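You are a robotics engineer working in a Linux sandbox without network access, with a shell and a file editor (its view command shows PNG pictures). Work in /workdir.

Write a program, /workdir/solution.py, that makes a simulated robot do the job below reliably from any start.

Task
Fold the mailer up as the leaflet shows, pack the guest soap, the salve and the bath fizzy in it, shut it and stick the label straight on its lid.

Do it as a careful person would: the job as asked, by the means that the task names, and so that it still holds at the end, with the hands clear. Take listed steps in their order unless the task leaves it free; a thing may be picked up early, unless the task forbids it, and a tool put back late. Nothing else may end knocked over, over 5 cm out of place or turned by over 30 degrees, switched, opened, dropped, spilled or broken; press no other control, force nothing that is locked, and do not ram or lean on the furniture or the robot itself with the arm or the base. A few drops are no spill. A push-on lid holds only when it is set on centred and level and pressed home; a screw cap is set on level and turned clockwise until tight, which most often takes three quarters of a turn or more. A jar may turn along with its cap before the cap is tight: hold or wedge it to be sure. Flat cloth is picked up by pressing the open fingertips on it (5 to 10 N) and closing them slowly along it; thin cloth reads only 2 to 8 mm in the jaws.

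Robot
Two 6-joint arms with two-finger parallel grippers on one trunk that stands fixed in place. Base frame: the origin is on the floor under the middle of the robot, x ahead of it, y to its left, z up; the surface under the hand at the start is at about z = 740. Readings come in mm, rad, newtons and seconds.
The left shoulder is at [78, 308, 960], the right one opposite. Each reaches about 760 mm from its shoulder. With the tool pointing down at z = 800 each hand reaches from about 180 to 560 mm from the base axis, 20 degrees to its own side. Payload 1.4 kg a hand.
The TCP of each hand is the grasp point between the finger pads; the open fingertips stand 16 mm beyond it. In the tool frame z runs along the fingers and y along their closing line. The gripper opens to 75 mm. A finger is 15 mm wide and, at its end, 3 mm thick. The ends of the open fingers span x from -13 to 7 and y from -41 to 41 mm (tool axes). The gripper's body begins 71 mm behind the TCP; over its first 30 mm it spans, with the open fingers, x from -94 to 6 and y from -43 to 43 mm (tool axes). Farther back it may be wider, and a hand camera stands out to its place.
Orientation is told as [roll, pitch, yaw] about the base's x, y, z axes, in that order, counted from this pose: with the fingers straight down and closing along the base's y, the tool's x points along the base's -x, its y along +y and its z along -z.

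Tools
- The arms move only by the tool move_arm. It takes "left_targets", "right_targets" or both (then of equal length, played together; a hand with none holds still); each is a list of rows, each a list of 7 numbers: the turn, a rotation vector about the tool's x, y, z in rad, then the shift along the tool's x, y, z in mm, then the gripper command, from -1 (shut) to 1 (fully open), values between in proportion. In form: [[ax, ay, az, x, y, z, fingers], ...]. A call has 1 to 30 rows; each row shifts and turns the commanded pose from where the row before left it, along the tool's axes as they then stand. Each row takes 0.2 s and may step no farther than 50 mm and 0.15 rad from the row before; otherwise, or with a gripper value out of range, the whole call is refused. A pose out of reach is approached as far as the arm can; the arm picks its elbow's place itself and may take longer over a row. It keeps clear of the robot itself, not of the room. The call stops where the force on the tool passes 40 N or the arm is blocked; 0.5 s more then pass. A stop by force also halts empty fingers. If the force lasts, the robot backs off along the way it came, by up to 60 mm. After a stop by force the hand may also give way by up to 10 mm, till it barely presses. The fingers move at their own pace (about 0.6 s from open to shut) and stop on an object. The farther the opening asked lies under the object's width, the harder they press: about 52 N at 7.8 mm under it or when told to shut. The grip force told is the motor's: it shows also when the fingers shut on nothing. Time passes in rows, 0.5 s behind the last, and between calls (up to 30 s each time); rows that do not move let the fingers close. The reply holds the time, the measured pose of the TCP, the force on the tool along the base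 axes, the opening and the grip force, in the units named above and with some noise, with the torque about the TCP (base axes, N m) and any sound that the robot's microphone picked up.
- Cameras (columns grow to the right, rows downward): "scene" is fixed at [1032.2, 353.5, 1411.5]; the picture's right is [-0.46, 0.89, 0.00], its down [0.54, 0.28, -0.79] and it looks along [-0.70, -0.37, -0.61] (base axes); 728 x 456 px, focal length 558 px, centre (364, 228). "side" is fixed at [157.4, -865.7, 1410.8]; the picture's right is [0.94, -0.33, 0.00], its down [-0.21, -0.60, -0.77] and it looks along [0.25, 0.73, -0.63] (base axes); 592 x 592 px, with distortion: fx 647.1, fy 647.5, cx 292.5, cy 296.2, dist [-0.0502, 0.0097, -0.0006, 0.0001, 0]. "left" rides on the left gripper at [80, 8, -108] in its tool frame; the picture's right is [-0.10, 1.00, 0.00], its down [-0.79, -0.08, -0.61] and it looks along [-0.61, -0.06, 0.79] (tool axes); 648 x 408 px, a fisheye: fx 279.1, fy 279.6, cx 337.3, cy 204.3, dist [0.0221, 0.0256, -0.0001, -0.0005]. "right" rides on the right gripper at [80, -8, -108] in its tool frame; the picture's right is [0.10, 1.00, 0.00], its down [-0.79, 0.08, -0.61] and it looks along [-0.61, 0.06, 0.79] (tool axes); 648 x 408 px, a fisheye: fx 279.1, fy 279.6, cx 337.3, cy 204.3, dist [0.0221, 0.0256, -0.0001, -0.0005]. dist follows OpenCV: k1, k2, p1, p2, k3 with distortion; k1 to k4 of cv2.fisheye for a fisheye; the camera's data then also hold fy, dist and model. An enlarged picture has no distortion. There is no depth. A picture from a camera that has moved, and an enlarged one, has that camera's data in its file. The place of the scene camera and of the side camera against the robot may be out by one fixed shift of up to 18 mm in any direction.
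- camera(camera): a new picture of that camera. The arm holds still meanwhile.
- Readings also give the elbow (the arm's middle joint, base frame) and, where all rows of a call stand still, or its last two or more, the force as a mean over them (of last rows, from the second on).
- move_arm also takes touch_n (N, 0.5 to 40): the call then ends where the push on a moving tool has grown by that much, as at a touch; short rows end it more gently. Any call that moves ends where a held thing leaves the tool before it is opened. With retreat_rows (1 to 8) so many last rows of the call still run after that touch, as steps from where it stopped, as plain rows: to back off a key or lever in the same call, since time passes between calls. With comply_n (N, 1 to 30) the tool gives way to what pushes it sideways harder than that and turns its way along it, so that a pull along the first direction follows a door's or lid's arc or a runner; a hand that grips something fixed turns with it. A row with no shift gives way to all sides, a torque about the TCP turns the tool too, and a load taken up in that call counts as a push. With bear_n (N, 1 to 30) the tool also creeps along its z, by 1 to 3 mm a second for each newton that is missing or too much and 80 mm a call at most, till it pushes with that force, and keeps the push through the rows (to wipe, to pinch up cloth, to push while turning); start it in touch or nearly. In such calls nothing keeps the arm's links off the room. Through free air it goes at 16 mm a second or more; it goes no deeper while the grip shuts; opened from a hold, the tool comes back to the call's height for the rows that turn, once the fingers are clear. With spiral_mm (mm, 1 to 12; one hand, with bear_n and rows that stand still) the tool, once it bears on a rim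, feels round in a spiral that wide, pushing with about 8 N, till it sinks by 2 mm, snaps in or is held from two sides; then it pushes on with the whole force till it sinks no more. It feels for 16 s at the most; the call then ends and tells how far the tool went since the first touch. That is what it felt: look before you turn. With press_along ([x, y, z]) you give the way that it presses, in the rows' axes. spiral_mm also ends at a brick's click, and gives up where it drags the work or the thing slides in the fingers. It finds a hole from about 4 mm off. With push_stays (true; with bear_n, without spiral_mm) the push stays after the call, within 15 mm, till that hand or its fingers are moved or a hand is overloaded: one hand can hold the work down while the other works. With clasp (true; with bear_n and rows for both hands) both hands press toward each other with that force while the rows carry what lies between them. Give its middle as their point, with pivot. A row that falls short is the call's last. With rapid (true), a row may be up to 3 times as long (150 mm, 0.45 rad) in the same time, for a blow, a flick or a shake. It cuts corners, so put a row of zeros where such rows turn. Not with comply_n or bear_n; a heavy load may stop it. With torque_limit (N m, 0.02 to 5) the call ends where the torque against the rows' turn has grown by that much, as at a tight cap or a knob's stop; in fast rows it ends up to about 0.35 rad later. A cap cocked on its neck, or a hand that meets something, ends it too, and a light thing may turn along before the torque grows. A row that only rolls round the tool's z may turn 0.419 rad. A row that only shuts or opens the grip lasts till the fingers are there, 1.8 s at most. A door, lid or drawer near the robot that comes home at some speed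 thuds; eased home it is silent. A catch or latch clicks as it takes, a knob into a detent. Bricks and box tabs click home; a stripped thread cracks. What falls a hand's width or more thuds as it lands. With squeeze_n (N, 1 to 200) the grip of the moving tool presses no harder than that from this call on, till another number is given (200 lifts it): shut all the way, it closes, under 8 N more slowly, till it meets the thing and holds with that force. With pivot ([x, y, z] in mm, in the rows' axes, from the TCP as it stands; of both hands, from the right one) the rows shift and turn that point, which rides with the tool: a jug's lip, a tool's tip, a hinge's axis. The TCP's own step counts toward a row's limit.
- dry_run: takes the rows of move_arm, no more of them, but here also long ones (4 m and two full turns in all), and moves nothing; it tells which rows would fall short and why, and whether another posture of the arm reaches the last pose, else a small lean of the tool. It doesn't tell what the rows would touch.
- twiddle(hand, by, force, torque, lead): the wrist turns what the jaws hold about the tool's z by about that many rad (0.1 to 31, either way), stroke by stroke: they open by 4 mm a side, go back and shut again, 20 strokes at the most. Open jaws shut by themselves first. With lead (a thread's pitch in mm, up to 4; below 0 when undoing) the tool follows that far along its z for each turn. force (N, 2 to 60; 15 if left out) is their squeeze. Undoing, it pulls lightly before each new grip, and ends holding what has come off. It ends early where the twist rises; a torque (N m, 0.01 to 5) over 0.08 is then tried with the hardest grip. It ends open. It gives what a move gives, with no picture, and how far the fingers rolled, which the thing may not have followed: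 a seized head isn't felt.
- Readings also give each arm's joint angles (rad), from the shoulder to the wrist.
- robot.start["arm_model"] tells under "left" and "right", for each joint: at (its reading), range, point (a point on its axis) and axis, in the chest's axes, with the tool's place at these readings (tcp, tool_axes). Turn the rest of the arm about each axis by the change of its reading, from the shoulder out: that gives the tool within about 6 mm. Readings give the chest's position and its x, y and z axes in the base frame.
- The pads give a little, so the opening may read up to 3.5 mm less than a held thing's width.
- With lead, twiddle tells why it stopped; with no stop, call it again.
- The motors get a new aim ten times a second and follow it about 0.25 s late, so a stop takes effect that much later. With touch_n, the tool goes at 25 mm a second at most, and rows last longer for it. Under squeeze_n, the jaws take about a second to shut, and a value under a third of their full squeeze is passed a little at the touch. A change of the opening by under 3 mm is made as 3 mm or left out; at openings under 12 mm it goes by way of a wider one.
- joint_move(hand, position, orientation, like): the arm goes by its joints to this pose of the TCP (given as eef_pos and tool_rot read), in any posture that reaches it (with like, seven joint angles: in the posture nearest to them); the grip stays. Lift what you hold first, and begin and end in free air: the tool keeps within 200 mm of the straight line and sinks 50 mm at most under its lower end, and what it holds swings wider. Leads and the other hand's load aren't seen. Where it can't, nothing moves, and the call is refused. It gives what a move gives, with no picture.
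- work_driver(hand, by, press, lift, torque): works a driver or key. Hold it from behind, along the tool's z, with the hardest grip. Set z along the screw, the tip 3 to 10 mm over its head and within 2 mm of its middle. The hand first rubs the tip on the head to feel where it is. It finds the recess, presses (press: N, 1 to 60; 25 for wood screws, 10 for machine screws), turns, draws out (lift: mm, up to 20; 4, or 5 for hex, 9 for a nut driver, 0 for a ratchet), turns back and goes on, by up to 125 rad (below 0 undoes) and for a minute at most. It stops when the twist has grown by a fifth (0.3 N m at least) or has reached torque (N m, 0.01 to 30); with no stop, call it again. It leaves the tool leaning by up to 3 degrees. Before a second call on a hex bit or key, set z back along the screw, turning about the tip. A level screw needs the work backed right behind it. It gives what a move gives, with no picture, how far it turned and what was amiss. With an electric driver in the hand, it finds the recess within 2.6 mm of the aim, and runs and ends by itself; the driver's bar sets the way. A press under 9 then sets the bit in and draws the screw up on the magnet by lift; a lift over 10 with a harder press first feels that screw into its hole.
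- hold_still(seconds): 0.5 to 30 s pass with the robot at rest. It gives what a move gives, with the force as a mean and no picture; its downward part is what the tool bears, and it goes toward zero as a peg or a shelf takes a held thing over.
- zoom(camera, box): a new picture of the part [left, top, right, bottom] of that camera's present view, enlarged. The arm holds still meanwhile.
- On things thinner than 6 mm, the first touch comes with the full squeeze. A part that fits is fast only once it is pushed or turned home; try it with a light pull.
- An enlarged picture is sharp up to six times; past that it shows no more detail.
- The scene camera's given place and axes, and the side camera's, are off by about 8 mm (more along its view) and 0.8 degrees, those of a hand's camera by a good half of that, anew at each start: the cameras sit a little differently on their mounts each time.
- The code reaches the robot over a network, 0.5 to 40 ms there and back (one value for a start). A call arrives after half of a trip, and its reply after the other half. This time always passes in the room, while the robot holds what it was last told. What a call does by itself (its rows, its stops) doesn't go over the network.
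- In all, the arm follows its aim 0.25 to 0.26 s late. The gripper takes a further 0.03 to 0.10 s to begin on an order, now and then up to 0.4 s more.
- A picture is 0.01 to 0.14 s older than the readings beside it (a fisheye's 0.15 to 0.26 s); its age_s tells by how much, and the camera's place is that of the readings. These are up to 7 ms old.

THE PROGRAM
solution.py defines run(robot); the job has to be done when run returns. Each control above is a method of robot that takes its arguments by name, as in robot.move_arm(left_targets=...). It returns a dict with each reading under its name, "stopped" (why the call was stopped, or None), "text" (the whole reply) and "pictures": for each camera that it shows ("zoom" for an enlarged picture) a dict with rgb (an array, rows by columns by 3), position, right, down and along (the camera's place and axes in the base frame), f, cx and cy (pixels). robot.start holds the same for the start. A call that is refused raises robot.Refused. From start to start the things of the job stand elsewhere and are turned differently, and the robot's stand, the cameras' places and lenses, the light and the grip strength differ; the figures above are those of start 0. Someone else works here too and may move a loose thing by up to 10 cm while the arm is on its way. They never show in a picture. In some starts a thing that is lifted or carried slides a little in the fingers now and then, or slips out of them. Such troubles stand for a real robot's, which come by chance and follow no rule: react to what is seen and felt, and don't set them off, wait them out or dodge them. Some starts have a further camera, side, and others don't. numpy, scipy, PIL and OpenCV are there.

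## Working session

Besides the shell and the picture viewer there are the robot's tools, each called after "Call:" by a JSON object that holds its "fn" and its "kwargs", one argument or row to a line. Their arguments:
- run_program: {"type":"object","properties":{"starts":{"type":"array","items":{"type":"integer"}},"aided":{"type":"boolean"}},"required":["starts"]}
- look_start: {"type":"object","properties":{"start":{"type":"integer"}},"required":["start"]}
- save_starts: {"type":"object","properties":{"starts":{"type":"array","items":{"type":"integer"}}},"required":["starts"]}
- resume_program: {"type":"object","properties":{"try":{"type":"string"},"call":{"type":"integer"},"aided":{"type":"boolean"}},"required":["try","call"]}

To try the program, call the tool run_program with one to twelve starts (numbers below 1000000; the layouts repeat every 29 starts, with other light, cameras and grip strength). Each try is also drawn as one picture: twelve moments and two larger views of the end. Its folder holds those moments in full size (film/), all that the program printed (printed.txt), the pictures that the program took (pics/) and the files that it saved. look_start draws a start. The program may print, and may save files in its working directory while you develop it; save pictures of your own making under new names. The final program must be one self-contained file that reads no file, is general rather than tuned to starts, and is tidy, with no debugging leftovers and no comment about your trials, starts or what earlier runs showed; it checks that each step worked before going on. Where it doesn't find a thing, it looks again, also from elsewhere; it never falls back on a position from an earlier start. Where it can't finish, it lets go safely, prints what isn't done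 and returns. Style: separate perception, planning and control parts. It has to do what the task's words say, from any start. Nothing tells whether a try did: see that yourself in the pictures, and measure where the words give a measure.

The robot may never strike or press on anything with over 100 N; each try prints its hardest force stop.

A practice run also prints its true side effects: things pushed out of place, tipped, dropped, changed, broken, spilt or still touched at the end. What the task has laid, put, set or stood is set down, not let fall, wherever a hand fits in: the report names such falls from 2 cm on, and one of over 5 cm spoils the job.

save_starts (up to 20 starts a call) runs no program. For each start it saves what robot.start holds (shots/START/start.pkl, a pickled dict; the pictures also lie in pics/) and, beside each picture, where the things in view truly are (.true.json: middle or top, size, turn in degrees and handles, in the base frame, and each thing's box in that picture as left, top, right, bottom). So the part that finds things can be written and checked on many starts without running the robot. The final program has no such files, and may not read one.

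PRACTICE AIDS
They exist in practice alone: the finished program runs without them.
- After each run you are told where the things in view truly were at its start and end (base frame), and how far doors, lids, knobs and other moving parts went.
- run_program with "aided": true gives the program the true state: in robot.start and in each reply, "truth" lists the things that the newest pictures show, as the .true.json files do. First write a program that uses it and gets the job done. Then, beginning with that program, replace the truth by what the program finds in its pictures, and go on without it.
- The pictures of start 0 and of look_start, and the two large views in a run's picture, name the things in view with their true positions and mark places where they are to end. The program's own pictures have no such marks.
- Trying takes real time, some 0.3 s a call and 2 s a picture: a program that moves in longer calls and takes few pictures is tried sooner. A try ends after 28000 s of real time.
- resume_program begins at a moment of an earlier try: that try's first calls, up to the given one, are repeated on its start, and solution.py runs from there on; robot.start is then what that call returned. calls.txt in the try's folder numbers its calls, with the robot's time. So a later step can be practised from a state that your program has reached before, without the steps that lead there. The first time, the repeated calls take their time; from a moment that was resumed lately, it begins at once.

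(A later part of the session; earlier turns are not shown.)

```bash
cd /workdir && python3 - <<'E'
p='/workdir/src/45_folds.py'; s=open(p).read()
a=s.index('def behind_wall'); b=s.index('def fold_front_wall')
s=s[:a]+'''def behind_wall(angle, height):
    """Shut fingers that reach in from the side, behind the back wall or the foot of the lid."""
    return pushing_panel("back", (78, 56.5 + height), {"back": angle}, 180, (50, 0), angle / 60)


def fold_back_wall(start):
    """The fingers first lift by the lid, since lower down they would bend the wall's ear."""
    stroke = [behind_wall(a, np.interp(a, (30, 70), (78, 70))) for a in np.linspace(start - 10, 105, 7)]
    return [stroke[0].but((60, -10, 90)), stroke[0].but((60, 0, 20)), *stroke,
            behind_wall(75, 68), behind_wall(48, 68), behind_wall(45, 50),
            *(behind_wall(a, 46) for a in np.linspace(58, OVERFOLD, 7))]


def leave_back_wall():
    stroke = [behind_wall(a, 48).but(force=np.zeros(3)) for a in (115, 90, 62)]
    return stroke + [stroke[-1].but((90, 0, 50)), stroke[-1].but((110, -30, 110))]


'''+s[b:]
s=s.replace("holding_flap(a, 50 + a / 7) for a in np.linspace(10, 68, 6)","holding_flap(a, 50 - a / 10) for a in np.linspace(10, 75, 6)").replace("(107, 175, CARD / 2)","(107, 180, CARD / 2)").replace("Waypoint((x, 175, z)","Waypoint((x, 180, z)").replace("holding_flap(36, 36)","holding_flap(40, 32)").replace("holding_flap(52, 50)","holding_flap(57, 40)")
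open(p,'w').write(s)
p='/workdir/sim.py'; s=open(p).read()
s=s.replace("""                b+='</body>'; ACT""","""                b+=''.join(f'<geom name="{n}fin0{i}{"+" if f>0 else "-"}" size=".0012" pos="{v3((x,f*1.0,-u))}"/>' for i,(x,u) in enumerate(((-4,5),(4,5),(-17,19),(5,19))))
                b+='</body>'; ACT""")
s=s.replace("s.m.geom(g).name.rstrip('+-') for g in(a,b)","s.m.geom(g).name[:5] if 'fin' in s.m.geom(g).name else s.m.geom(g).name for g in(a,b)").replace('armature="3e-5"','armature="1e-4"').replace('forcerange="-52 52"','forcerange="-30 52"')
open(p,'w').write(s)
E
python3 build.py; time python3 tmp/d2.py
```

```text
pin t7 [340.0, -60.0, -90.0]  |  
lift t17 [340.1, -60.0, -89.9] rf=16 |  
  2 t19 [340.1, -60.0, -89.9] rf=17 | 
  3 t20 [340.1, -60.0, -89.9] rf=25 | Rfin0/right flap 3.6
  4 t20 [340.1, -60.0, -89.9] rf=43 | Rfin0/right flap 6.5
  5 t21 [340.1, -60.0, -89.9] rf=43 | Rfin0/right flap 0.8
  6 t21 [340.1, -60.0, -89.9] rf=50 | Rfin0/right flap 10
take t21 [340.1, -60.0, -89.9] rf=50 |  !!margin -2 wp1 (350, -190, -90) [-13.  85.  20.  84.  56. -16.]
  2 t24 [340.1, -60.0, -89.9] back=33 lid=3 rf=47 | Rfin0/right flap 9.5
  3 t25 [340.1, -60.0, -89.9] back=46 lid=3 rf=46 | Rfin0/right flap 9.2
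  4 t26 [340.1, -60.0, -89.9] back=59 lid=3 rf=44 | Rfin0/right flap 9.8
  5 t27 [340.1, -60.0, -89.9] back=72 lid=3 rf=43 | Rfin0/right flap 10
lid t27 [340.1, -60.0, -89.9] back=72 lid=3 rf=43 |  !!margin -3 wp5 (290, -10, -90) [ 15.  24. 169. -91.  57.   5.]
leave t36 [340.1, -60.0, -89.9] back=36 lid=-3 rf=30 |  
pin t45 [385.1, -60.1, -90.0] back=36 lid=-3 rf=30 | FORCE left 41 
  2 t53 [385.6, -60.0, -89.8] lid=5 tuck=24 rf=103 | Rbody/feeder 90.6, FORCE right 56, Rfin0/right flap 4.4
  3 t54 [385.6, -60.0, -89.8] back=6 lid=-5 tuck=27 rf=54 | Rfin0/right flap 4.4
  4 t54 [385.6, -60.0, -89.8] back=6 lid=-5 tuck=27 rf=54 | 
  5 t55 [385.5, -60.0, -89.8] back=6 lid=-5 tuck=27 rf=54 | 
  6 t56 [385.5, -60.0, -89.8] back=7 lid=-5 tuck=26 rf=54 | 
  7 t56 [385.5, -60.0, -89.8] back=7 lid=-5 tuck=26 rf=54 | 
  8 t57 [385.5, -60.0, -89.8] back=7 lid=-5 tuck=26 rf=54 | 
  9 t58 [385.5, -60.0, -89.8] back=7 lid=-5 tuck=25 rf=54 | 
  10 t59 [385.5, -60.0, -89.8] back=7 lid=-5 tuck=24 rf=54 | 
  11 t60 [385.5, -60.0, -89.8] back=7 lid=-5 tuck=24 rf=54 | 
  12 t61 [385.4, -60.0, -89.8] back=7 lid=-5 tuck=24 rf=54 | 
  13 t61 [385.4, -60.0, -89.8] back=8 lid=-5 tuck=23 rf=54 | 
  14 t62 [385.4, -60.0, -89.8] back=8 lid=-5 tuck=23 rf=54 | 
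  15 t63 [385.4, -60.0, -89.8] back=8 lid=-5 tuck=22 rf=54 | 
  16 t64 [385.4, -60.0, -89.8] back=8 lid=-5 tuck=22 rf=54 | 
  17 t64 [385.4, -60.0, -89.8] back=8 lid=-5 tuck=22 rf=54 | 
  18 t65 [385.4, -60.0, -89.9] back=8 lid=-5 tuck=21 rf=54 | 
back t65 [385.4, -60.0, -89.9] back=8 lid=-5 tuck=21 rf=54 |  !!margin 4 wp0 (385, -160, -90) [-20.  64.  54.  84.  44.  60.]
leave t78 [385.3, -60.0, -89.9] back=10 lid=-5 tuck=16 rf=54 | Rbody/feeder 51.3, FORCE right 69 !!margin -1 wp4 (385, -160, -90) [-29.  53.  68.  89.  48.  49.]
real	0m5.574s
user	0m4.996s
sys	0m0.244s
```

```bash
cd /workdir && python3 - <<'E'
p='/workdir/src/45_folds.py'; s=open(p).read()
a=s.index('def behind_wall'); b=s.index('def fold_front_wall')
s=s[:a]+'''def behind_wall(angle, height, x=78.0, lean=50.0):
    """Shut fingers that reach in from the side, behind the back wall or the foot of the lid."""
    return pushing_panel("back", (x, 56.5 + height), {"back": angle}, 180, (lean, 0), angle / 60)


def fold_back_wall(start):
    """The fingers first lift by the lid, since lower down they would bend the wall's ear."""
    beside = behind_wall(start - 9, 76, 150, 25)
    return [beside.but((10, 0, 90)), beside, behind_wall(start - 9, 76, 105, 35),
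            behind_wall(start - 6, 76, 78, 46), *(behind_wall(a, 71) for a in np.linspace(start + 8, 105, 6)),
            behind_wall(75, 70), behind_wall(48, 68), behind_wall(44, 50),
            *(behind_wall(a, 46) for a in np.linspace(58, OVERFOLD, 7))]


def leave_back_wall():
    stroke = [behind_wall(115, 48), behind_wall(90, 48), behind_wall(60, 48), behind_wall(60, 60, 165, 25)]
    return stroke + [stroke[-1].but((20, -20, 90))]


'''+s[b:]
s=s.replace("50 - a / 10","50 - a / 4").replace("(107, 180, CARD / 2)","(107, 175, CARD / 2)").replace("Waypoint((x, 180, z)","Waypoint((x, 175, z)").replace("holding_flap(40, 32)","holding_flap(38, 27)").replace("holding_flap(57, 40)","holding_flap(57, 30)")
open(p,'w').write(s)
E
cat > tmp/d2.py <<'E'
import sys; sys.path.insert(0,'/workdir')
from des import *
j=D(box=(330,-60,-90),feeder=(480,-380,-90),k=1e-3,leaf=640); j.boxes=FLAT
pin=j.do('left',pin_down((10,-20),0,(25,-8)),'pin')
j.do('right',lift_edge((135,173),(1,0),-90,48,40),'lift')
j.do('right',take_flap(),'take',0,(-1,))
j.do('right',raise_lid(),'lid',0,(-1,)); j.rig.wait(4)
j.do('right',release_flap(),'leave')
j.unpin('left',pin); j.travel({h:rest_pose(h) for h in HANDS}); j.put(380,-60,-90); j.boxes=WORK; j.views=((90,15),(180,15)); j.at=(-60,20,70)
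pin=j.do('right',pin_down((55,-62),22,(41,-29)),'pin')
j.do('left',fold_back_wall(j.angles['back']),'back',1,(3,6,9,-1)); j.rig.wait(6)
j.do('left',leave_back_wall(),'leave')
j.sim.save(2)
E
sed -i 's/(350,-190,-90),(350,-10,-90)/(335,-190,-90),(335,-10,-90)/; s/(385,-160,-90),(385,-10,-90)/(380,-160,-90),(380,-10,-90)/' des.py
python3 build.py; time python3 tmp/d2.py
```

```text
pin t7 [330.0, -60.0, -90.0]  |  
lift t17 [330.1, -60.0, -89.9] rf=16 |  
take t21 [330.1, -60.0, -89.9] rf=50 |  
lid t27 [330.1, -60.0, -89.9] back=72 lid=3 rf=32 |  !!margin -2 wp5 (290, -10, -90) [  8.  30. 163. -90.  39.   3.]
leave t36 [330.1, -60.0, -89.9] back=35 lid=-3 rf=28 |  
pin t51 [380.1, -59.9, -90.0] back=35 lid=-3 rf=28 | FORCE right 47 !!margin 3 wp1 (380, -160, -90) [  0.  25. 172. -53.  51. -99.]
  1 t57 [380.3, -59.7, -90.0] back=35 lid=-3 rf=28 | 
  2 t58 [384.0, -62.3, -92.3] back=36 lid=-4 lf=-5 rf=28 | Lfin0/left flap 2.4
  3 t59 [390.6, -68.2, -96.9] back=37 lid=-3 rf=28 | Lfin0/left flap 3.3, Lfin0/left back ear 1.4
  4 t60 [390.6, -68.3, -97.0] back=46 lid=-5 lbe=10 lf=10 rf=28 | Lfin0/left flap 4.2, Lfin0/left back ear 9
  5 t61 [390.6, -68.3, -97.0] back=57 lid=-5 lbe=34 lf=22 rf=28 | Lfin0/left flap 4, Lfin0/left back ear 4.1
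  6 t61 [390.6, -68.3, -97.0] back=66 lbe=63 lf=11 rf=28 | Lfin0/left flap 5, Lfin0/left back ear 3.2
  7 t62 [390.5, -68.3, -97.0] front=5 back=77 lid=-4 lbe=72 lf=11 rf=28 | Lfin0/left back ear 2.8, Lfin1/left flap 0.9
  8 t63 [390.6, -68.4, -97.0] back=36 lid=-5 lbe=42 lf=12 rf=28 | Lfin0/left back ear 3, Lfin1/left flap 4
  9 t64 [390.6, -68.4, -97.0] back=42 lbe=43 lf=12 rf=28 | 
  10 t65 [390.6, -68.4, -97.0] back=42 lbe=43 lf=12 rf=28 | 
  11 t66 [390.6, -68.4, -97.0] back=29 lid=-3 lbe=39 lf=12 rf=28 | Lfin0/left back ear 2.2
  12 t66 [390.6, -68.4, -97.0] back=29 lid=-3 lbe=30 lf=12 rf=28 | Lfin0/left back ear 10.7, Lfin1/left back ear 4.2
  13 t67 [390.5, -68.4, -97.0] back=39 lid=-3 lbe=21 lf=12 rf=28 | Lfin0/left back ear 7.5, Lfin1/left back ear 7.2
  14 t68 [390.5, -68.4, -97.0] back=40 lid=-3 lbe=35 lf=12 rf=28 | Lfin1/left back ear 0.3
  15 t69 [390.5, -68.4, -97.0] back=40 lid=-3 lbe=42 lf=12 rf=28 | Lfin1/left back ear 0.8
  16 t69 [390.5, -68.4, -97.0] back=40 lid=-3 lbe=42 lf=12 rf=28 | 
  17 t70 [390.5, -68.4, -97.0] back=40 lid=-3 lbe=42 lf=12 rf=28 | 
  18 t71 [390.5, -68.4, -97.0] back=40 lid=-3 lbe=42 lf=12 rf=28 | LIMIT left 6 0
  19 t71 [390.5, -68.4, -97.0] back=40 lid=-3 lbe=42 lf=12 rf=28 | LIMIT left 6 0
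back t71 [390.5, -68.4, -97.0] back=40 lid=-3 lbe=42 lf=12 rf=28 |  !!margin -16 wp19 (380, -160, -90) [ 32.  50. 108. -10.  49. 134.]
leave t84 [390.5, -68.4, -97.0] back=40 lid=-3 lbe=44 lf=12 rf=28 | Lfin1/left back ear 1.8 !!margin -15 wp0 (380, -160, -90) [ 31.  50. 104.  -5.  49. 133.]
real	0m5.816s
user	0m5.266s
sys	0m0.231s
```

View /workdir/tmp/m.png

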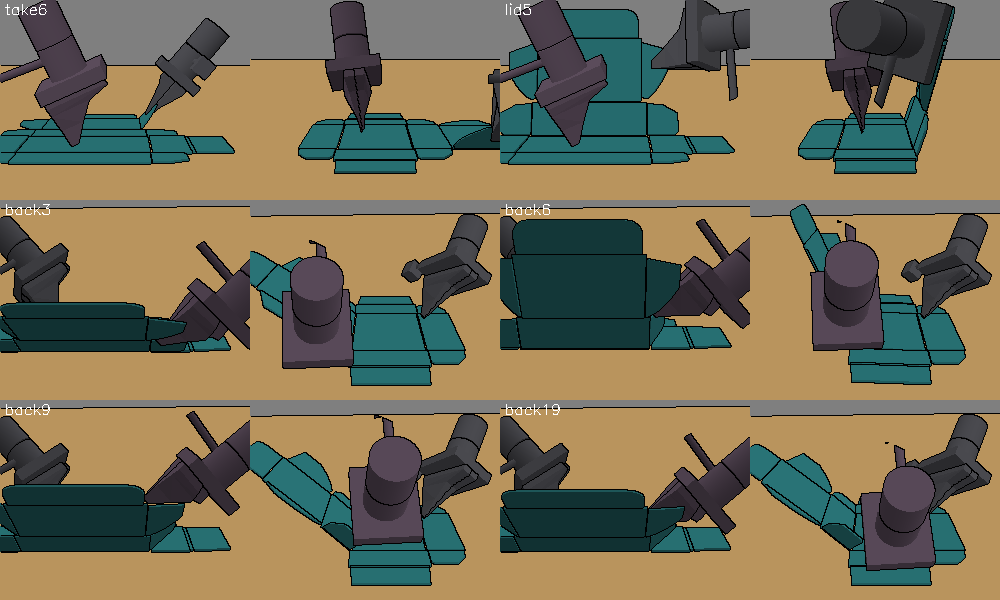

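```bash
cd /workdir && cat > src/42_room.py <<'E'
def box_distance(points, centre, half):
    beyond = np.abs(points - centre) - half
    return np.linalg.norm(np.maximum(beyond, 0), axis=-1) + np.minimum(beyond.max(-1), 0)


class Room:
    """What stands around the mailer, each thing as a frame on the table."""

    HAND_BALLS = np.array([(91, -8, -131, 21), (45, -8, -135, 8), (-45, 0, -58, 14), (-39, 0, -135, 30),
                           (-39, 0, -185, 34), *((x, y, -92, 14) for x in (-79, 1) for y in (-33, 33))])

    def __init__(self, feeder, tray, leaflet, edge):
        self.feeder, self.tray, self.leaflet, self.edge = feeder, tray, leaflet, edge

    def clearance(self, points):
        """Distance from the feeder, the tray with its goods, the leaflet and the robot's trunk."""
        return np.min([box_distance(apply(inverse(self.feeder), points), 0, (60, 60, 76)),
                       box_distance(apply(inverse(self.feeder), points), (0, -60, 75), (30, 25, 1)),
                       box_distance(apply(inverse(self.tray), points), 0, (85, 110, 30)),
                       apply(inverse(self.leaflet), points) @ (0, -cosd(20), sind(20)),
                       box_distance(points, (0, 0, 821), (157, 440, 33))], 0)

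    def margin(self, hand, tip):
        """How much room (mm) a hand has at this pose; a degree to a joint's end counts as 2 mm."""
        balls = apply(tip, self.HAND_BALLS[:, :3] * (1, SIDE[hand], 1))
        free = np.minimum(self.clearance(balls), balls[:, 2] - TABLE_Z) - self.HAND_BALLS[:, 3]
        return min(free.min(), 2 * np.degrees(joint_margin(hand, tip)))


E
python3 - <<'E'
p='/workdir/src/45_folds.py'; s=open(p).read()
a=s.index('def holding_flap'); b=s.index('def fold_front_wall')
s=s[:a]+'''def holding_flap(wall, flap, slant):
    """Fingers that pinch the right flap; at no slant they come from the side, at 90 from the top."""
    spot = np.array([107, 175, CARD / 2])
    frames = panel_frames({"back": wall, "right flap": flap})
    flat = Waypoint(spot, -90, (90, 0), force=frames["back"][:3, 2] * wall / 40)
    return flat.but(pose=frames["right flap"] @ turn_about(spot, (0, 0, 1), slant) @ flat.pose)


def scoop_flap():
    """One finger goes in under the bent-up flap."""
    def fork(x, z, lean):
        return Waypoint((x, 175, z), -90, (lean, 0), FORK, finger=RIGHTWARD)

    return [fork(146, 20, 25), fork(143, 3, 35), fork(124, 3, 38), fork(112, 11, 40), fork(103, 16, 40)]


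def plan_heave(room, box, wall):
    """The hold on the flap that carries the back wall farthest on from this angle.

    Returns its slant, the flap's angle at the start, and the wall's and the flap's at the end.
    """
    def usable(angle, flaps, slant):
        return next((flap for flap in flaps
                     if room.margin("right", box @ holding_flap(angle, flap, slant).pose) > 9), None)

    for end in np.arange(OVERFOLD, wall + 20, -4):
        for slant in range(-10, 61, 4):
            last = usable(end, range(40 if end < 90 else 8, -1, -8), slant)
            first = None if last is None else usable(wall, range(50 if wall < 15 else 15, 66, 5), slant)
            if first is not None:
                return slant, first, end, last
    raise Failure("the lid's flap is out of reach")


'''+s[b:]
open(p,'w').write(s)
E
cat >> des.py <<'E'
    def heave(s):
        s.see(); w,f=s.angles['back'],s.angles['right flap']; sl,f0,W,f1=plan_heave(s.room,s.box,w); print('heave',sl,f0,W,f1)
        slack=lambda w,f,g:holding_flap(w,f,sl).but(opening=g,force=np.zeros(3))
        if w>15: s.do('right',[slack(w,(f+f0)/2,50).but(back=60),slack(w,(f+f0)/2,50)])
        s.go('right',[slack(w,f0,14),slack(w,f0,0)])
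        s.do('right',[holding_flap(a,b,sl) for a,b in np.linspace((w,f0),(W,f1),8)],'up',0,(-1,)); s.rig.wait(5)
        r=.57*W; g=min(f1,25) if f1>10 else 5
        s.do('right',[slack(a,b,0) for a,b in np.linspace((W,f1),(r,g),5)]+[slack(r,g,40),slack(r,g,40).but(back=60)],'free')
    def rest(s,*hs): s.travel({h:rest_pose(h) for h in hs or HANDS})
def scene(box,feeder,leaf,tray=None,**kw):
    j=D(box=box,feeder=feeder,leaf=leaf,**{'k':1e-3,**kw}); j.room=Room(on_table(*feeder),on_table(*(tray or (450,box[1]+370,0))),on_table(leaf,box[1],-90),100); return j
E
cat > tmp/d2.py <<'E'
import sys; sys.path.insert(0,'/workdir')
from des import *
for x,y in((295,-170),(335,-20)):
  j=scene((x,y,-90),(x+130,y-320,-90),x+295); j.boxes=[(x,y,-90)]; j.views=((-90,15),(0,15))
  pin=j.do('left',pin_down((10,-20),0,(25,-8)))
  j.do('right',lift_edge((135,173),(1,0),-90,48,40),'lift')
  j.do('right',scoop_flap(),'take'); j.heave()
  j.unpin('left',pin); j.rest(); j.put(370,y,-90); j.boxes=[(370,y,-90)]
  pin=j.do('left',pin_down((50,-85),6,(18,-27)),'pin')
  j.heave(); j.heave()
j.sim.save(2)
E
python3 build.py; time python3 tmp/d2.py
```

```text
lift t16 [295.0, -170.0, -89.9] rf=16 |  
take t20 [295.0, -170.0, -89.9] rf=38 |  
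heave 2 50 88.0 40
up t28 [295.0, -170.0, -89.9] back=85 lid=4 rf=40 |  !!margin 5 wp7 (295, -170, -90) [-33.  27. 168. -78.   7. -25.]
free t40 [294.9, -170.1, -90.0] back=44 lid=-3 rf=28 |  !!margin 5 wp0 (295, -170, -90) [-33.  27. 168. -78.   7. -25.]
pin t54 [370.0, -170.0, -90.0] back=44 lid=-3 rf=28 |  
heave 46 60 136.0 8Traceback (most recent call last):
  File "/workdir/tmp/d2.py", line 10, in <module>
    j.heave(); j.heave()
    ~~~~~~~^^
  File "/workdir/des.py", line 56, in heave
    if w>15: s.do('right',[slack(w,(f+f0)/2,50).but(back=60),slack(w,(f+f0)/2,50)])
             ~~~~^^^^^^^^^^^^^^^^^^^^^^^^^^^^^^^^^^^^^^^^^^^^^^^^^^^^^^^^^^^^^^^^^^
  File "/workdir/des.py", line 40, in do
    s.travel({h:s.box@for_hand(h,st)[0].pose},st[0].opening)
    ~~~~~~~~^^^^^^^^^^^^^^^^^^^^^^^^^^^^^^^^^^^^^^^^^^^^^^^^
  File "/workdir/lib.py", line 819, in travel
    return rig.move(paths, 200)
           ~~~~~~~~^^^^^^^^^^^^
  File "/workdir/lib.py", line 769, in move
    stopped = self.play({hand: rows[first:first + self.ROWS_PER_CALL]
                         for hand, rows in aims.items()}, **options)
  File "/workdir/lib.py", line 786, in play
    stopped = self.note(self.robot.move_arm(**targets, **options))
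                        ~~~~~~~~~~~~~~~~~~~^^^^^^^^^^^^^^^^^^^^^^
  File "/workdir/sim.py", line 101, in move_arm
    r=np.array(T[h][k]); assert np.linalg.norm(r[:3])<.15 and np.linalg.norm(r[3:6])<50,r
                                ^^^^^^^^^^^^^^^^^^^^^^^^^^^^^^^^^^^^^^^^^^^^^^^^^^^^^^^
AssertionError: [ -0.1  -0.   -0.1 -50.  -26.9 -15.    0.3]

real	0m4.188s
user	0m3.844s
sys	0m0.255s
```

```bash
cd /workdir && python3 - <<'E'
p='/workdir/src/20_arm.py'; s=open(p).read()
s=s.replace("JOINT_LOW = np.array([-2.583, -1.536, 0.035, -1.536, 0.035, -2.059])","JOINT_LOW = np.array([-2.583, -1.536, 0.36, -1.536, 0.2, -2.059])    # short of a straight elbow or wrist")
s=s.replace("""    return min((angles - JOINT_LOW).min(), (JOINT_HIGH - angles).min(),
               angles[2] - FOREARM_BEND - 0.15)""","""    return min((angles - JOINT_LOW).min(), (JOINT_HIGH - angles).min())""")
s=s.replace("""def gravity_torques""",'''def within_reach(hand, tip):
    """This pose, or the nearest one that the joints allow."""
    angles = np.clip(joint_angles(hand, tip), JOINT_LOW + 0.01, JOINT_HIGH - 0.01)
    return as_right(hand, arm_chain(angles)[0])


def gravity_torques''')
s=s.replace("""        return self.tip_at(angles, gravity_torques(angles))
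""","""        nominal = as_right(self.hand, arm_chain(angles)[0])
        return read @ inverse(nominal) @ self.tip_at(angles, gravity_torques(angles))
""")
open(p,'w').write(s)
p='/workdir/src/50_control.py'; s=open(p).read()
s=s.replace("aims[hand] += [(self.models[hand].read_pose(blend(start, end, share)),","aims[hand] += [(within_reach(hand, self.models[hand].read_pose(blend(start, end, share))),")
open(p,'w').write(s)
p='/workdir/src/45_folds.py'; s=open(p).read()
s=s.replace("def holding_flap(wall, flap, slant):","def holding_flap(wall, flap, slant, x=107.0):").replace("np.array([107, 175, CARD / 2])","np.array([x, 175, CARD / 2])")
open(p,'w').write(s)
p='/workdir/des.py'; s=open(p).read()
s=s.replace("slack=lambda w,f,g:holding_flap(w,f,sl)","slack=lambda w,f,g,x=107:holding_flap(w,f,sl,x)").replace("[slack(w,(f+f0)/2,50).but(back=60),slack(w,(f+f0)/2,50)]","[slack(w,f0,60,160),slack(w,f0,60)]").replace("slack(r,g,40).but(back=60)","slack(r,g,40,160)")
open(p,'w').write(s)
p='/workdir/sim.py'; s=open(p).read()
s=s.replace("np.r_[np.minimum(q-JOINT_LOW,JOINT_HIGH-q),q[2]-.39]","np.minimum(q-JOINT_LOW,JOINT_HIGH-q)"); open(p,'w').write(s)
E
sed -i 's/  j.heave(); j.heave()/  while j.sim.angles()["back"]<74: j.heave()/' tmp/d2.py
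python3 build.py; time timeout 100 python3 tmp/d2.py
```

```text
lift t16 [295.0, -170.0, -89.9] rf=16 |  
take t20 [295.0, -170.0, -89.9] rf=41 |  
heave 14 60 88.0 40
up t28 [295.0, -170.0, -89.9] back=85 lid=4 rf=40 |  !!margin 6 wp0 (295, -170, -90) [ -6.  74.  44.  82.  63. -14.]
free t40 [295.0, -170.1, -89.9] back=44 lid=-3 rf=34 |  !!margin 7 wp0 (295, -170, -90) [-29.   3. 160. -15.  18. -54.]
pin t54 [370.0, -170.0, -90.0] back=44 lid=-3 rf=34 |  
heave 46 60 136.0 8
up t65 [371.1, -168.6, -89.2] back=132 lid=5 lbe=-4 rbe=-4 rf=8 | Rfin1/right flap 4.3 !!margin 7 wp0 (370, -170, -90) [ -2.  61.  45.  81.  70. -25.]
free t78 [371.1, -168.3, -89.2] back=75 lbe=-3 rbe=-3 rf=37 |  !!margin 2 wp6 (370, -170, -90) [ -17.   47.   69.   86.   51. -105.]
lift t17 [335.1, -20.0, -89.9] rf=16 |  
take t20 [335.1, -20.0, -89.9] rf=34 |  
heave 6 50 88.0 24
up t29 [335.1, -20.0, -89.9] back=85 lid=3 rf=25 | Rfin1/right flap 5 
free t40 [335.1, -20.0, -89.9] back=44 lid=-3 rf=27 |  
pin t53 [370.0, -20.0, -90.0] back=44 lid=-3 rf=27 |  
heave 30 20 136.0 0
up t66 [370.6, -19.5, -89.7] back=131 lid=6 lbe=-4 rbe=-4 |  !!margin 6 wp7 (370, -20, -90) [ 10.  22. 168. -66.  38. -78.]
free t78 [370.6, -19.3, -89.7] back=75 lid=4 lbe=-3 rbe=-3 rf=28 |  !!margin 6 wp0 (370, -20, -90) [ 10.  22. 168. -66.  38. -78.]
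real	0m10.396s
user	0m9.962s
sys	0m0.196s
```

```bash
cd /workdir && cat > tmp/d3.py <<'E'
import sys; sys.path.insert(0,'/workdir')
from des import *
j=scene((370,-60,-90),(450,-380,-90),620,angles={'back':78,'right flap':20}); j.boxes=[(370,-170,-90),(370,-10,-90)]; j.views=((-90,15),(0,15)); j.at=(40,0,60)
pin=j.do('left',pin_down((55,20),-10,(40,-10)),'pin')
j.do('right',lift_edge((60,-114.3),(0,-1),0,57.8,35),'lift')
j.do('right',fold_front_wall(),'front',2,(2,-1)); j.rig.wait(5)
j.off('right',(0,-25,16),(0,-55,16),(0,-55,60)); j.rep('off'); j.see()
for w in('front','back'):
    st=j.do('right',fold_ear(w,j.angles),w+' ear',4,(3,-1)); j.rig.wait(5); j.go('right',[st[-3],st[-5],st[-5].but((30,0,70))]); j.rep('off')
j.sim.save(2)
E
python3 tmp/d3.py
```

```text
pin t7 [370.0, -60.0, -90.0] back=77 rf=20 |  
lift t17 [370.7, -60.7, -89.9] front=16 back=76 rf=20 |  
  2 t20 [370.8, -60.7, -89.9] front=16 back=76 rf=20 | Rfin0/front 2.1
  3 t20 [370.8, -60.8, -89.9] front=26 back=76 rf=20 | Rfin0/front 3
  4 t21 [370.8, -60.8, -89.9] front=38 back=77 rf=20 | Rfin0/front 2.8
  5 t22 [370.9, -60.8, -89.9] front=49 back=77 rf=20 | Rfin0/front 2.9
  6 t22 [370.9, -60.8, -89.9] front=63 back=77 rf=20 | Rfin0/front 5.6
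  7 t23 [370.9, -60.9, -89.9] front=76 back=77 rf=20 | Rfin0/front 2.4
  8 t24 [371.0, -60.9, -89.9] front=88 back=77 rf=20 | Rfin0/front 2.9
  9 t25 [371.0, -60.9, -89.9] front=101 back=77 rf=20 | Rfin0/front 3.7
  10 t25 [371.1, -60.9, -89.8] front=116 back=77 rf=20 | Rfin0/front 4.2
  11 t26 [371.1, -60.9, -89.8] front=130 back=77 lfe=-3 rf=20 | Rfin0/front 5
front t26 [371.1, -60.9, -89.8] front=130 back=77 lfe=-3 rf=20 |  
off t33 [371.1, -61.0, -89.8] front=76 back=76 lfe=-3 rfe=-3 rf=20 | 
  4 t39 [371.2, -61.1, -89.8] front=83 back=76 lfe=-3 rfe=21 rf=20 | Rfin0/right front ear 1.1
  5 t39 [371.2, -61.1, -89.8] front=83 back=77 lfe=-3 rfe=40 rf=20 | Rfin0/right front ear 0.9
  6 t40 [371.2, -61.1, -89.8] front=83 back=76 lfe=-3 rfe=59 rf=20 | Rfin0/right front ear 1.3
  7 t41 [371.2, -61.1, -89.8] front=82 back=76 lfe=-3 rfe=78 rf=20 | Rfin0/right front ear 1.4
  8 t41 [371.2, -61.1, -89.8] front=81 back=77 lfe=-3 rfe=99 rf=20 | Rfin0/right front ear 3.1
  9 t42 [371.2, -61.1, -89.9] front=80 back=77 lfe=-3 rfe=120 rf=20 | Rfin0/right front ear 2.5
  10 t43 [371.2, -61.1, -89.9] front=78 back=76 lfe=-3 rfe=138 rf=20 | Rfin0/right front ear 3.4
front ear t43 [371.2, -61.1, -89.9] front=78 back=76 lfe=-3 rfe=138 rf=20 |  !!margin 7 wp0 (370, -170, -90) [ -20.   -0.  136.   48.   65. -111.]
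off t51 [371.2, -61.1, -89.9] front=75 back=76 lfe=-3 rfe=82 rf=20 | 
  4 t59 [371.3, -61.2, -89.9] front=75 back=80 lfe=-3 rfe=82 rbe=20 rf=20 | Rbody/feeder 44.2, Rfin0/right back ear 0.6
  5 t60 [371.2, -61.2, -89.9] front=75 back=81 lfe=-3 rfe=82 rbe=33 rf=20 | Rfin0/right back ear 1.4
  6 t60 [371.2, -61.2, -89.9] front=75 back=81 lfe=-3 rfe=82 rbe=52 rf=20 | Rfin0/right back ear 1.2
  7 t61 [371.2, -61.2, -89.9] front=75 back=80 lfe=-3 rfe=82 rbe=72 rf=20 | Rfin0/right back ear 0.9
  8 t62 [371.2, -61.2, -89.9] front=75 back=78 lfe=-3 rfe=82 rbe=93 rf=23 | Rfin0/right back ear 1.1, Rbody/right flap 0.8
  9 t63 [371.2, -61.1, -89.9] front=75 back=70 lid=-3 lfe=-3 rfe=82 rbe=112 rf=46 | Rbody/right flap 3.7, Rfin0/right back ear 3.5
  10 t63 [371.2, -61.1, -89.9] front=75 back=64 lfe=-3 rfe=82 rbe=129 rf=62 | Rbody/right flap 2.7, Rfin0/right back ear 3.1
back ear t63 [371.2, -61.1, -89.9] front=75 back=64 lfe=-3 rfe=82 rbe=129 rf=62 |  
off t71 [371.3, -61.1, -89.9] front=75 back=76 lfe=-3 rfe=82 rbe=77 rf=37 | Rbody/right flap 2.2
```

View /workdir/tmp/m.png

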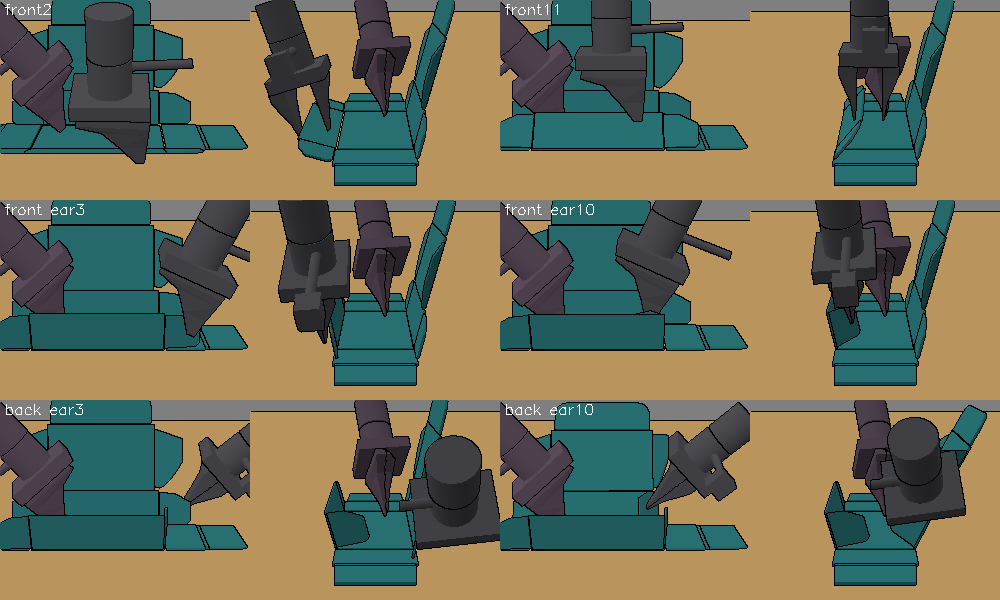

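```bash
cd /workdir && cat > tmp/d1.py <<'E'
import sys; sys.path.insert(0,'/workdir')
from des import *
geos=[Geo(b,feeder=(b[0]+60,b[1]-310,-90),leaf=620) for b in[(370,-170,-90),(370,0,-90),(370,170,-90)]]
ok=[('fin0',''),('fin1','ear'),('fin1','table'),('fin1','bottom'),('fin1','outer')]
for wall,end,other in(('back',1,{}),('front',-1,{'right back ear':80})):
  for hd in((-130,-50),(-60,30)):
    name=f'right {wall} ear'
    def make(x):
        out=[]
        for a in(-25,15,55,95,136):
            o=[np.interp(a,(-25,136),(x[i],x[i+3])) for i in range(3)]; A={'front':80,'back':80,'right flap':10,name:a,**other}
            p=pushing_panel(name,(133,end*84),A,o[0],o[1:]).pose; A[name]=max(a,0); out.append(({'right':(p,0)},A))
        return out
    print(wall,end=' '); search(geos,make,[hd,(0,55),(-35,20)]*2,ok=[o for o in ok if o[1]!='ear']+[('fin1',name)],it=25,pop=5)
E
time python3 tmp/d1.py
```

```text
back [ -68.   39.   11. -123.   50.  -34.] 15.2 ('Rbody/right flap', 0)
back [ 22.  28. -34. -28.  12. -22.] 8.5 ('Rcam/feeder', 2)
front [-77.  21.  -1. -89.   6. -15.] 18.8 ('Rfin2/right flap', 2)
front [-49.  33.  -7.   6.  16.   2.] 28.0 ('Rfin1/front', 0)
real	0m27.455s
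user	0m26.973s
sys	0m0.200s
```

```bash
cd /workdir && python3 - <<'E'
p='/workdir/src/45_folds.py'; s=open(p).read()
a=s.index('def fold_ear'); b=s.index('def raise_wing')
s=s[:a]+'''def fold_ear(wall, wall_angle):
    """The stroke that pushes an ear round, and the one that leaves it."""
    name = f"right {wall} ear"
    y, first, last = {"front": (-84, (-45, 30, -5), (0, 16, 0)),
                      "back": (84, (-70, 39, 8), (-120, 49, -32))}[wall]

    def push(angle):
        heading, *lean = (np.interp(angle, (-25, OVERFOLD), ends) for ends in zip(first, last))
        return pushing_panel(name, (133, y), {wall: wall_angle + 5 * sind(angle + 30), name: angle},
                             heading, lean, max(angle, 0) / 170)

    clear = push(50).but((0, 0, 30), back=30)
    return ([push(-25).but((25, 0, 70)), *map(push, np.linspace(-25, OVERFOLD, 9))],
            [push(110), push(80), push(55), clear, clear.but((30, 0, 50))])


'''+s[b:]
open(p,'w').write(s)
E
cat > tmp/d3.py <<'E'
import sys; sys.path.insert(0,'/workdir')
from des import *
j=scene((370,-60,-90),(450,-380,-90),620,angles={'back':80,'front':80,'right flap':20}); j.boxes=[(370,-170,-90),(370,-10,-90)]; j.views=((-90,15),(0,15)); j.at=(70,0,70); j.span=170
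pin=j.do('left',pin_down((55,0),-10,(25,-10)),'pin')
for w in('back','front'):
    a,b=fold_ear(w,j.angles[w]); j.do('right',a,w+' ear'); j.rig.wait(5); j.do('right',b,'off')
j.do('right',lift_edge((218.5,0),(1,0),-90,90,35),'lift',5,(-2,))
j.do('right',raise_wing(),'raise',2,(4,-1))
j.off('right',(25,0,-5),(50,0,-5),(100,0,50)); j.rep('off')
j.do('right',roll_wing(),'roll',1,(3,5,7,9,-1))
j.sim.save(2)
E
python3 build.py; python3 tmp/d3.py
```

```text
pin t7 [370.0, -60.0, -90.0] front=80 back=79 rf=20 |  
back ear t17 [370.2, -60.2, -90.0] front=80 back=74 rbe=131 rf=20 |  !!margin 1 wp0 (370, -170, -90) [-15.  60.  54.  87.  55. -42.]
off t27 [370.3, -60.3, -90.1] front=80 back=78 rbe=78 rf=20 |  
front ear t37 [370.4, -60.4, -90.1] front=84 back=79 rfe=140 rbe=78 rf=20 |  
off t48 [370.5, -60.5, -90.1] front=80 back=78 rfe=83 rbe=78 rf=20 |  
  5 t55 [370.5, -60.4, -90.1] front=80 back=79 rfe=83 rbe=78 rt=5 ri=5 rf=20 | Rfin3/feeder 0.3, Rfin0/right inner 6.8
  6 t56 [370.5, -60.4, -90.1] front=80 back=79 rfe=83 rbe=78 rt=9 ri=15 rf=20 | Rfin0/right inner 6.3
  7 t56 [370.5, -60.3, -90.1] front=80 back=79 rfe=83 rbe=78 rt=11 ri=28 rf=20 | Rfin0/right inner 3.2
  8 t57 [370.5, -60.3, -90.1] front=80 back=79 rfe=83 rbe=78 rt=15 ri=20 rf=20 | Rfin0/right inner 2.5
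  9 t58 [370.5, -60.3, -90.1] front=80 back=78 rfe=83 rbe=78 rt=10 ri=14 rf=20 | 
lift t58 [370.5, -60.3, -90.1] front=80 back=78 rfe=83 rbe=78 rt=10 ri=14 rf=20 |  
  2 t61 [370.5, -60.4, -90.1] front=80 back=78 rfe=83 rbe=78 rt=10 ri=14 rf=20 | Rfin2/feeder 40.9, FORCE right 55
  3 t61 [370.5, -60.4, -90.1] front=80 back=79 rfe=83 rbe=78 rt=15 ri=19 rf=20 | Rfin0/right inner 0.5
  4 t62 [370.5, -60.4, -90.1] front=80 back=79 rfe=83 rbe=78 ro=6 rt=21 ri=25 rf=20 | Rfin0/right inner 0.9
  5 t63 [370.5, -60.4, -90.1] front=80 back=79 rfe=83 rbe=78 ro=9 rt=34 ri=33 rf=20 | Rfin0/right inner 1.9
  6 t64 [370.5, -60.3, -90.1] front=80 back=79 rfe=83 rbe=78 ro=12 rt=56 ri=51 rf=20 | Rfin0/right inner 1.9
  7 t65 [370.5, -60.3, -90.1] front=80 back=66 rfe=83 rbe=86 ro=24 rt=69 ri=58 rf=61 | Rfin0/right inner 3.8, Rfin2/right flap 4.5
  8 t66 [370.6, -60.2, -90.1] front=81 back=66 lid=-3 rfe=111 rbe=101 ro=32 rt=74 ri=58 rf=117 | Rfin0/right inner 5.9, Rfin2/right flap 4, Rbody/right flap 3
raise t66 [370.6, -60.2, -90.1] front=81 back=66 lid=-3 rfe=111 rbe=101 ro=32 rt=74 ri=58 rf=117 |  
off t67 [370.6, -60.2, -90.1] front=80 back=79 rfe=83 rbe=78 ro=15 rt=41 ri=33 rf=63 | Rbody/right flap 3
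  1 t71 [370.6, -60.2, -90.1] front=80 back=79 rfe=83 rbe=78 ro=15 rt=41 ri=33 rf=63 | 
  2 t72 [370.6, -60.2, -90.1] front=80 back=79 rfe=83 rbe=78 ro=15 rt=42 ri=34 rf=63 | 
  3 t73 [370.6, -60.2, -90.1] front=80 back=79 rfe=83 rbe=78 ro=28 rt=49 ri=40 rf=63 | Rfin0/right inner 0.5
  4 t74 [370.6, -60.2, -90.1] front=80 back=79 rfe=83 rbe=78 ro=15 rt=41 ri=33 rf=63 | Rfin0/right inner 0.6
  5 t75 [370.6, -60.2, -90.1] front=80 back=79 rfe=83 rbe=78 ro=15 rt=41 ri=33 rf=63 | 
  6 t76 [370.6, -60.2, -90.1] front=80 back=79 rfe=83 rbe=78 ro=15 rt=41 ri=33 rf=63 | 
  7 t76 [370.6, -60.2, -90.1] front=80 back=79 rfe=83 rbe=78 ro=15 rt=41 ri=33 rf=63 | 
  8 t77 [370.6, -60.2, -90.1] front=80 back=52 lid=41 rfe=83 rbe=78 ro=15 rt=41 ri=33 rf=63 | Rfin2/right flap 3
  9 t78 [370.7, -60.2, -90.1] front=80 back=35 lid=66 rfe=83 rbe=76 ro=15 rt=41 ri=33 rf=67 | Rfin2/right flap 4.8
  10 t79 [370.7, -60.2, -90.1] front=80 back=33 lid=69 rfe=85 rbe=76 ro=15 rt=41 ri=33 rf=70 | Rfin0/right front ear 0.6, Rfin2/right flap 4.4
  11 t79 [370.7, -60.2, -90.1] front=80 back=32 lid=71 rfe=85 rbe=76 ro=15 rt=41 ri=33 rf=70 | Rfin2/right flap 5
  12 t80 [370.7, -60.2, -90.1] front=80 back=31 lid=71 rfe=90 rbe=76 ro=15 rt=41 ri=33 rf=76 | Rfin0/right front ear 14, Rfin1/right front ear 5.3, Rfin2/right flap 4.5
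roll t80 [370.7, -60.2, -90.1] front=80 back=31 lid=71 rfe=90 rbe=76 ro=15 rt=41 ri=33 rf=76 |  
```

View /workdir/tmp/m.png

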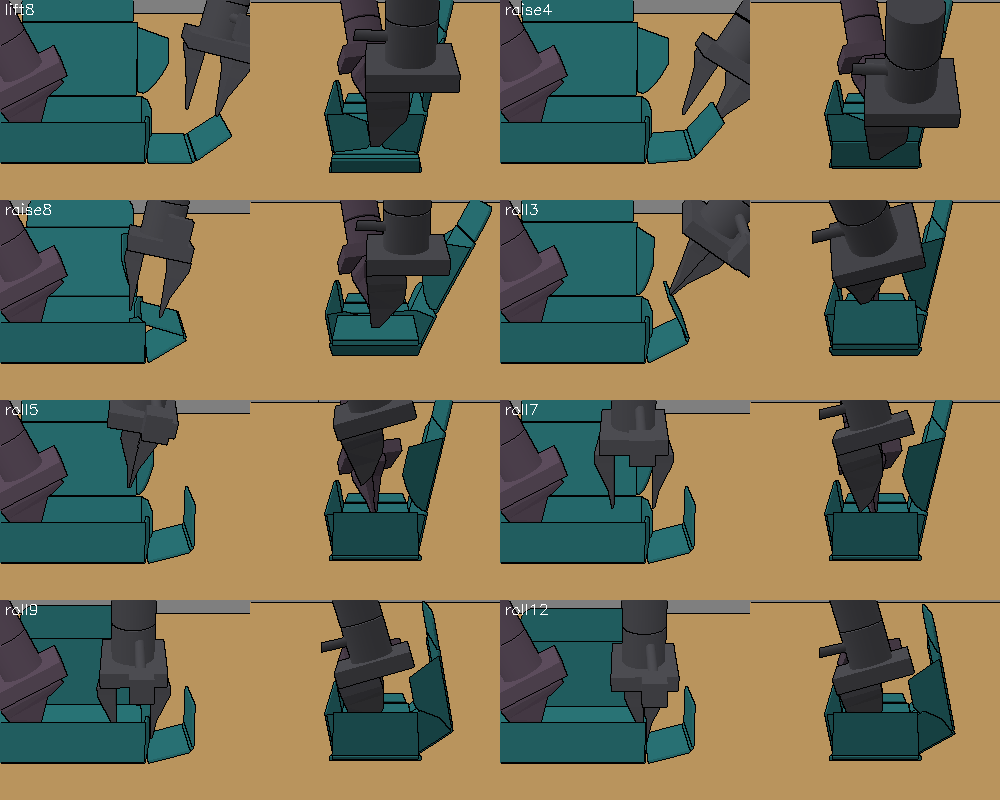

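```bash
cd /workdir && python3 - <<'E'
p='/workdir/src/45_folds.py'; s=open(p).read()
a=s.index('def raise_wing')
s=s[:a]+'''def over_wing(angle, radius):
    return 98 + radius * cosd(angle), -18, radius * sind(angle)


def raise_wing():
    """One finger goes in under the wing's bent-up end and curls it, so that it stays well up."""
    def fork(angle, radius, lean):
        return Waypoint(over_wing(angle, radius), -90, lean, 55, finger=RIGHTWARD)

    return [fork(10, 130, (12, 0)), fork(1.5, 127, (14, 0)), fork(1.5, 112, (20, 0)), fork(8, 102, (28, 0)),
            fork(20, 94, (30, -8)), fork(38, 85, (28, -15)), fork(58, 78, (20, -20)),
            fork(38, 100, (20, -15)), fork(35, 128, (15, -10)), fork(50, 165, (15, -10))]


def roll_wing():
    """The inner finger pushes the wing upright and over; both then straddle the double wall."""
    def lead(position, lean, opening=0.0):
        return Waypoint(position, -90, (lean, -21), opening, finger=-RIGHTWARD)

    arcs = [(42, 165, 20), (20, 122, 32), (25, 94, 38), (40, 85, 36), (58, 79, 30), (78, 76, 24),
            (98, 76, 16), (112, 78, 8)]
    down = [(57, 70, 30), (55, 64, 60), (55, 42, 56), (57, 22, 48), (72, 18, 30), (84, 18, 17), (95, 18, 0)]
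    return ([lead(over_wing(angle, radius), lean) for angle, radius, lean in arcs]
            + [lead((x, -18, z), 0, opening) for x, z, opening in down])


'''
s=s.replace("push(-25).but((25, 0, 70))","push(-25).but((25, -15, 60))").replace("(-70, 39, 8)","(-70, 39, 3)")
open(p,'w').write(s)
E
cat > tmp/d3.py <<'E'
import sys; sys.path.insert(0,'/workdir')
from des import *
j=scene((370,-60,-90),(450,-420,-90),620,angles={'back':80,'front':80,'right flap':10,'right front ear':80,'right back ear':78}); j.boxes=[(370,-60,-90),(370,170,-90)]; j.views=((-90,15),); j.at=(110,0,70); j.span=130
pin=j.do('left',pin_down((55,0),-10,(25,-10)),'pin')
j.do('right',lift_edge((218.5,0),(1,0),-90,80,30),'lift',0,(-2,))
j.do('right',raise_wing(),'raise',2,(4,6))
j.do('right',roll_wing(),'roll',1,(1,3,5,7,9,10,11,12,-1))
j.sim.save(4)
E
python3 build.py; python3 tmp/d3.py | sed 's/front=80 back=7. //'
```

```text
pin t7 [370.0, -60.0, -90.0] rfe=80 rbe=78 rf=10 |  
lift t15 [370.2, -60.0, -90.0] rfe=80 rbe=78 ri=13 rf=10 |  
  2 t18 [370.2, -60.1, -90.1] rfe=80 rbe=78 ri=13 rf=10 | Rfin0/right inner 2.2
  3 t18 [370.2, -60.0, -90.1] rfe=80 rbe=78 ri=19 rf=10 | Rfin0/right inner 5.7
  4 t19 [370.2, -60.0, -90.1] rfe=80 rbe=78 ro=3 rt=20 ri=26 rf=10 | Rfin0/right inner 5
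  5 t20 [370.2, -60.0, -90.1] rfe=80 rbe=78 ro=12 rt=33 ri=33 rf=10 | Rfin0/right inner 1.8
  6 t21 [370.2, -60.0, -90.1] rfe=80 rbe=78 ro=26 rt=44 ri=42 rf=10 | Rfin0/right inner 1.3
  7 t22 [370.3, -60.1, -90.1] rfe=80 rbe=78 ro=16 rt=27 ri=26 rf=10 | Rfin0/right inner 1
  8 t23 [370.3, -60.1, -90.1] rfe=80 rbe=78 ro=13 rt=25 ri=24 rf=10 | 
  9 t24 [370.3, -60.1, -90.1] rfe=80 rbe=78 ro=12 rt=25 ri=24 rf=10 | 
raise t24 [370.3, -60.1, -90.1] rfe=80 rbe=78 ro=12 rt=25 ri=24 rf=10 |  
  1 t27 [370.3, -60.2, -90.1] rfe=80 rbe=78 ro=12 rt=25 ri=24 rf=10 | 
  2 t28 [370.3, -60.2, -90.1] rfe=80 rbe=78 ro=12 rt=25 ri=24 rf=10 | 
  3 t29 [370.4, -60.2, -90.1] rfe=80 rbe=78 ro=19 rt=33 ri=31 rf=10 | Rfin0/right inner 0.9
  4 t30 [370.4, -60.2, -90.1] rfe=80 rbe=78 ro=30 rt=43 ri=40 rf=10 | Rfin0/right inner 1.3
  5 t31 [370.4, -60.2, -90.1] rfe=80 rbe=78 ro=46 rt=50 ri=44 rf=10 | Rfin0/right inner 1.4
  6 t32 [370.4, -60.2, -90.1] front=79 back=77 rfe=83 rbe=82 ro=62 rt=51 ri=45 rf=10 | Rfin0/right inner 1.4
  7 t32 [370.4, -60.2, -90.1] front=79 back=77 rfe=85 rbe=84 ro=71 rt=52 ri=47 rf=10 | Rfin0/right inner 1.5
  8 t33 [370.4, -60.2, -90.1] front=79 back=78 rfe=85 rbe=85 ro=71 rt=54 ri=49 rf=10 | Rfin0/right inner 0.9
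  9 t34 [370.4, -60.2, -90.1] front=79 back=79 rfe=83 rbe=81 ro=41 rt=57 ri=52 rf=10 | Rfin0/right inner 1.5
  10 t35 [370.4, -60.2, -90.1] front=80 back=84 rfe=94 rbe=95 ro=26 rt=75 ri=62 rf=10 | Rfin0/right inner 14.3
  11 t36 [370.5, -60.2, -90.1] rfe=92 rbe=92 ro=17 rt=89 ri=78 rf=10 | Rfin0/right inner 6.9
  12 t36 [370.5, -60.1, -90.1] rfe=92 rbe=92 ro=18 rt=88 ri=84 rf=10 | Rfin0/right inner 5.8
  13 t37 [370.5, -60.1, -90.1] front=80 back=80 rfe=92 rbe=92 ro=20 rt=87 ri=87 rf=10 | Rfin0/right inner 1.9
  14 t37 [370.5, -60.1, -90.1] front=81 back=79 rfe=90 rbe=90 ro=20 rt=85 ri=90 rf=10 | Rfin0/right front ear 12.9, Rfin1/right front ear 4.3
roll t37 [370.5, -60.1, -90.1] front=81 back=79 rfe=90 rbe=90 ro=20 rt=85 ri=90 rf=10 |  
```

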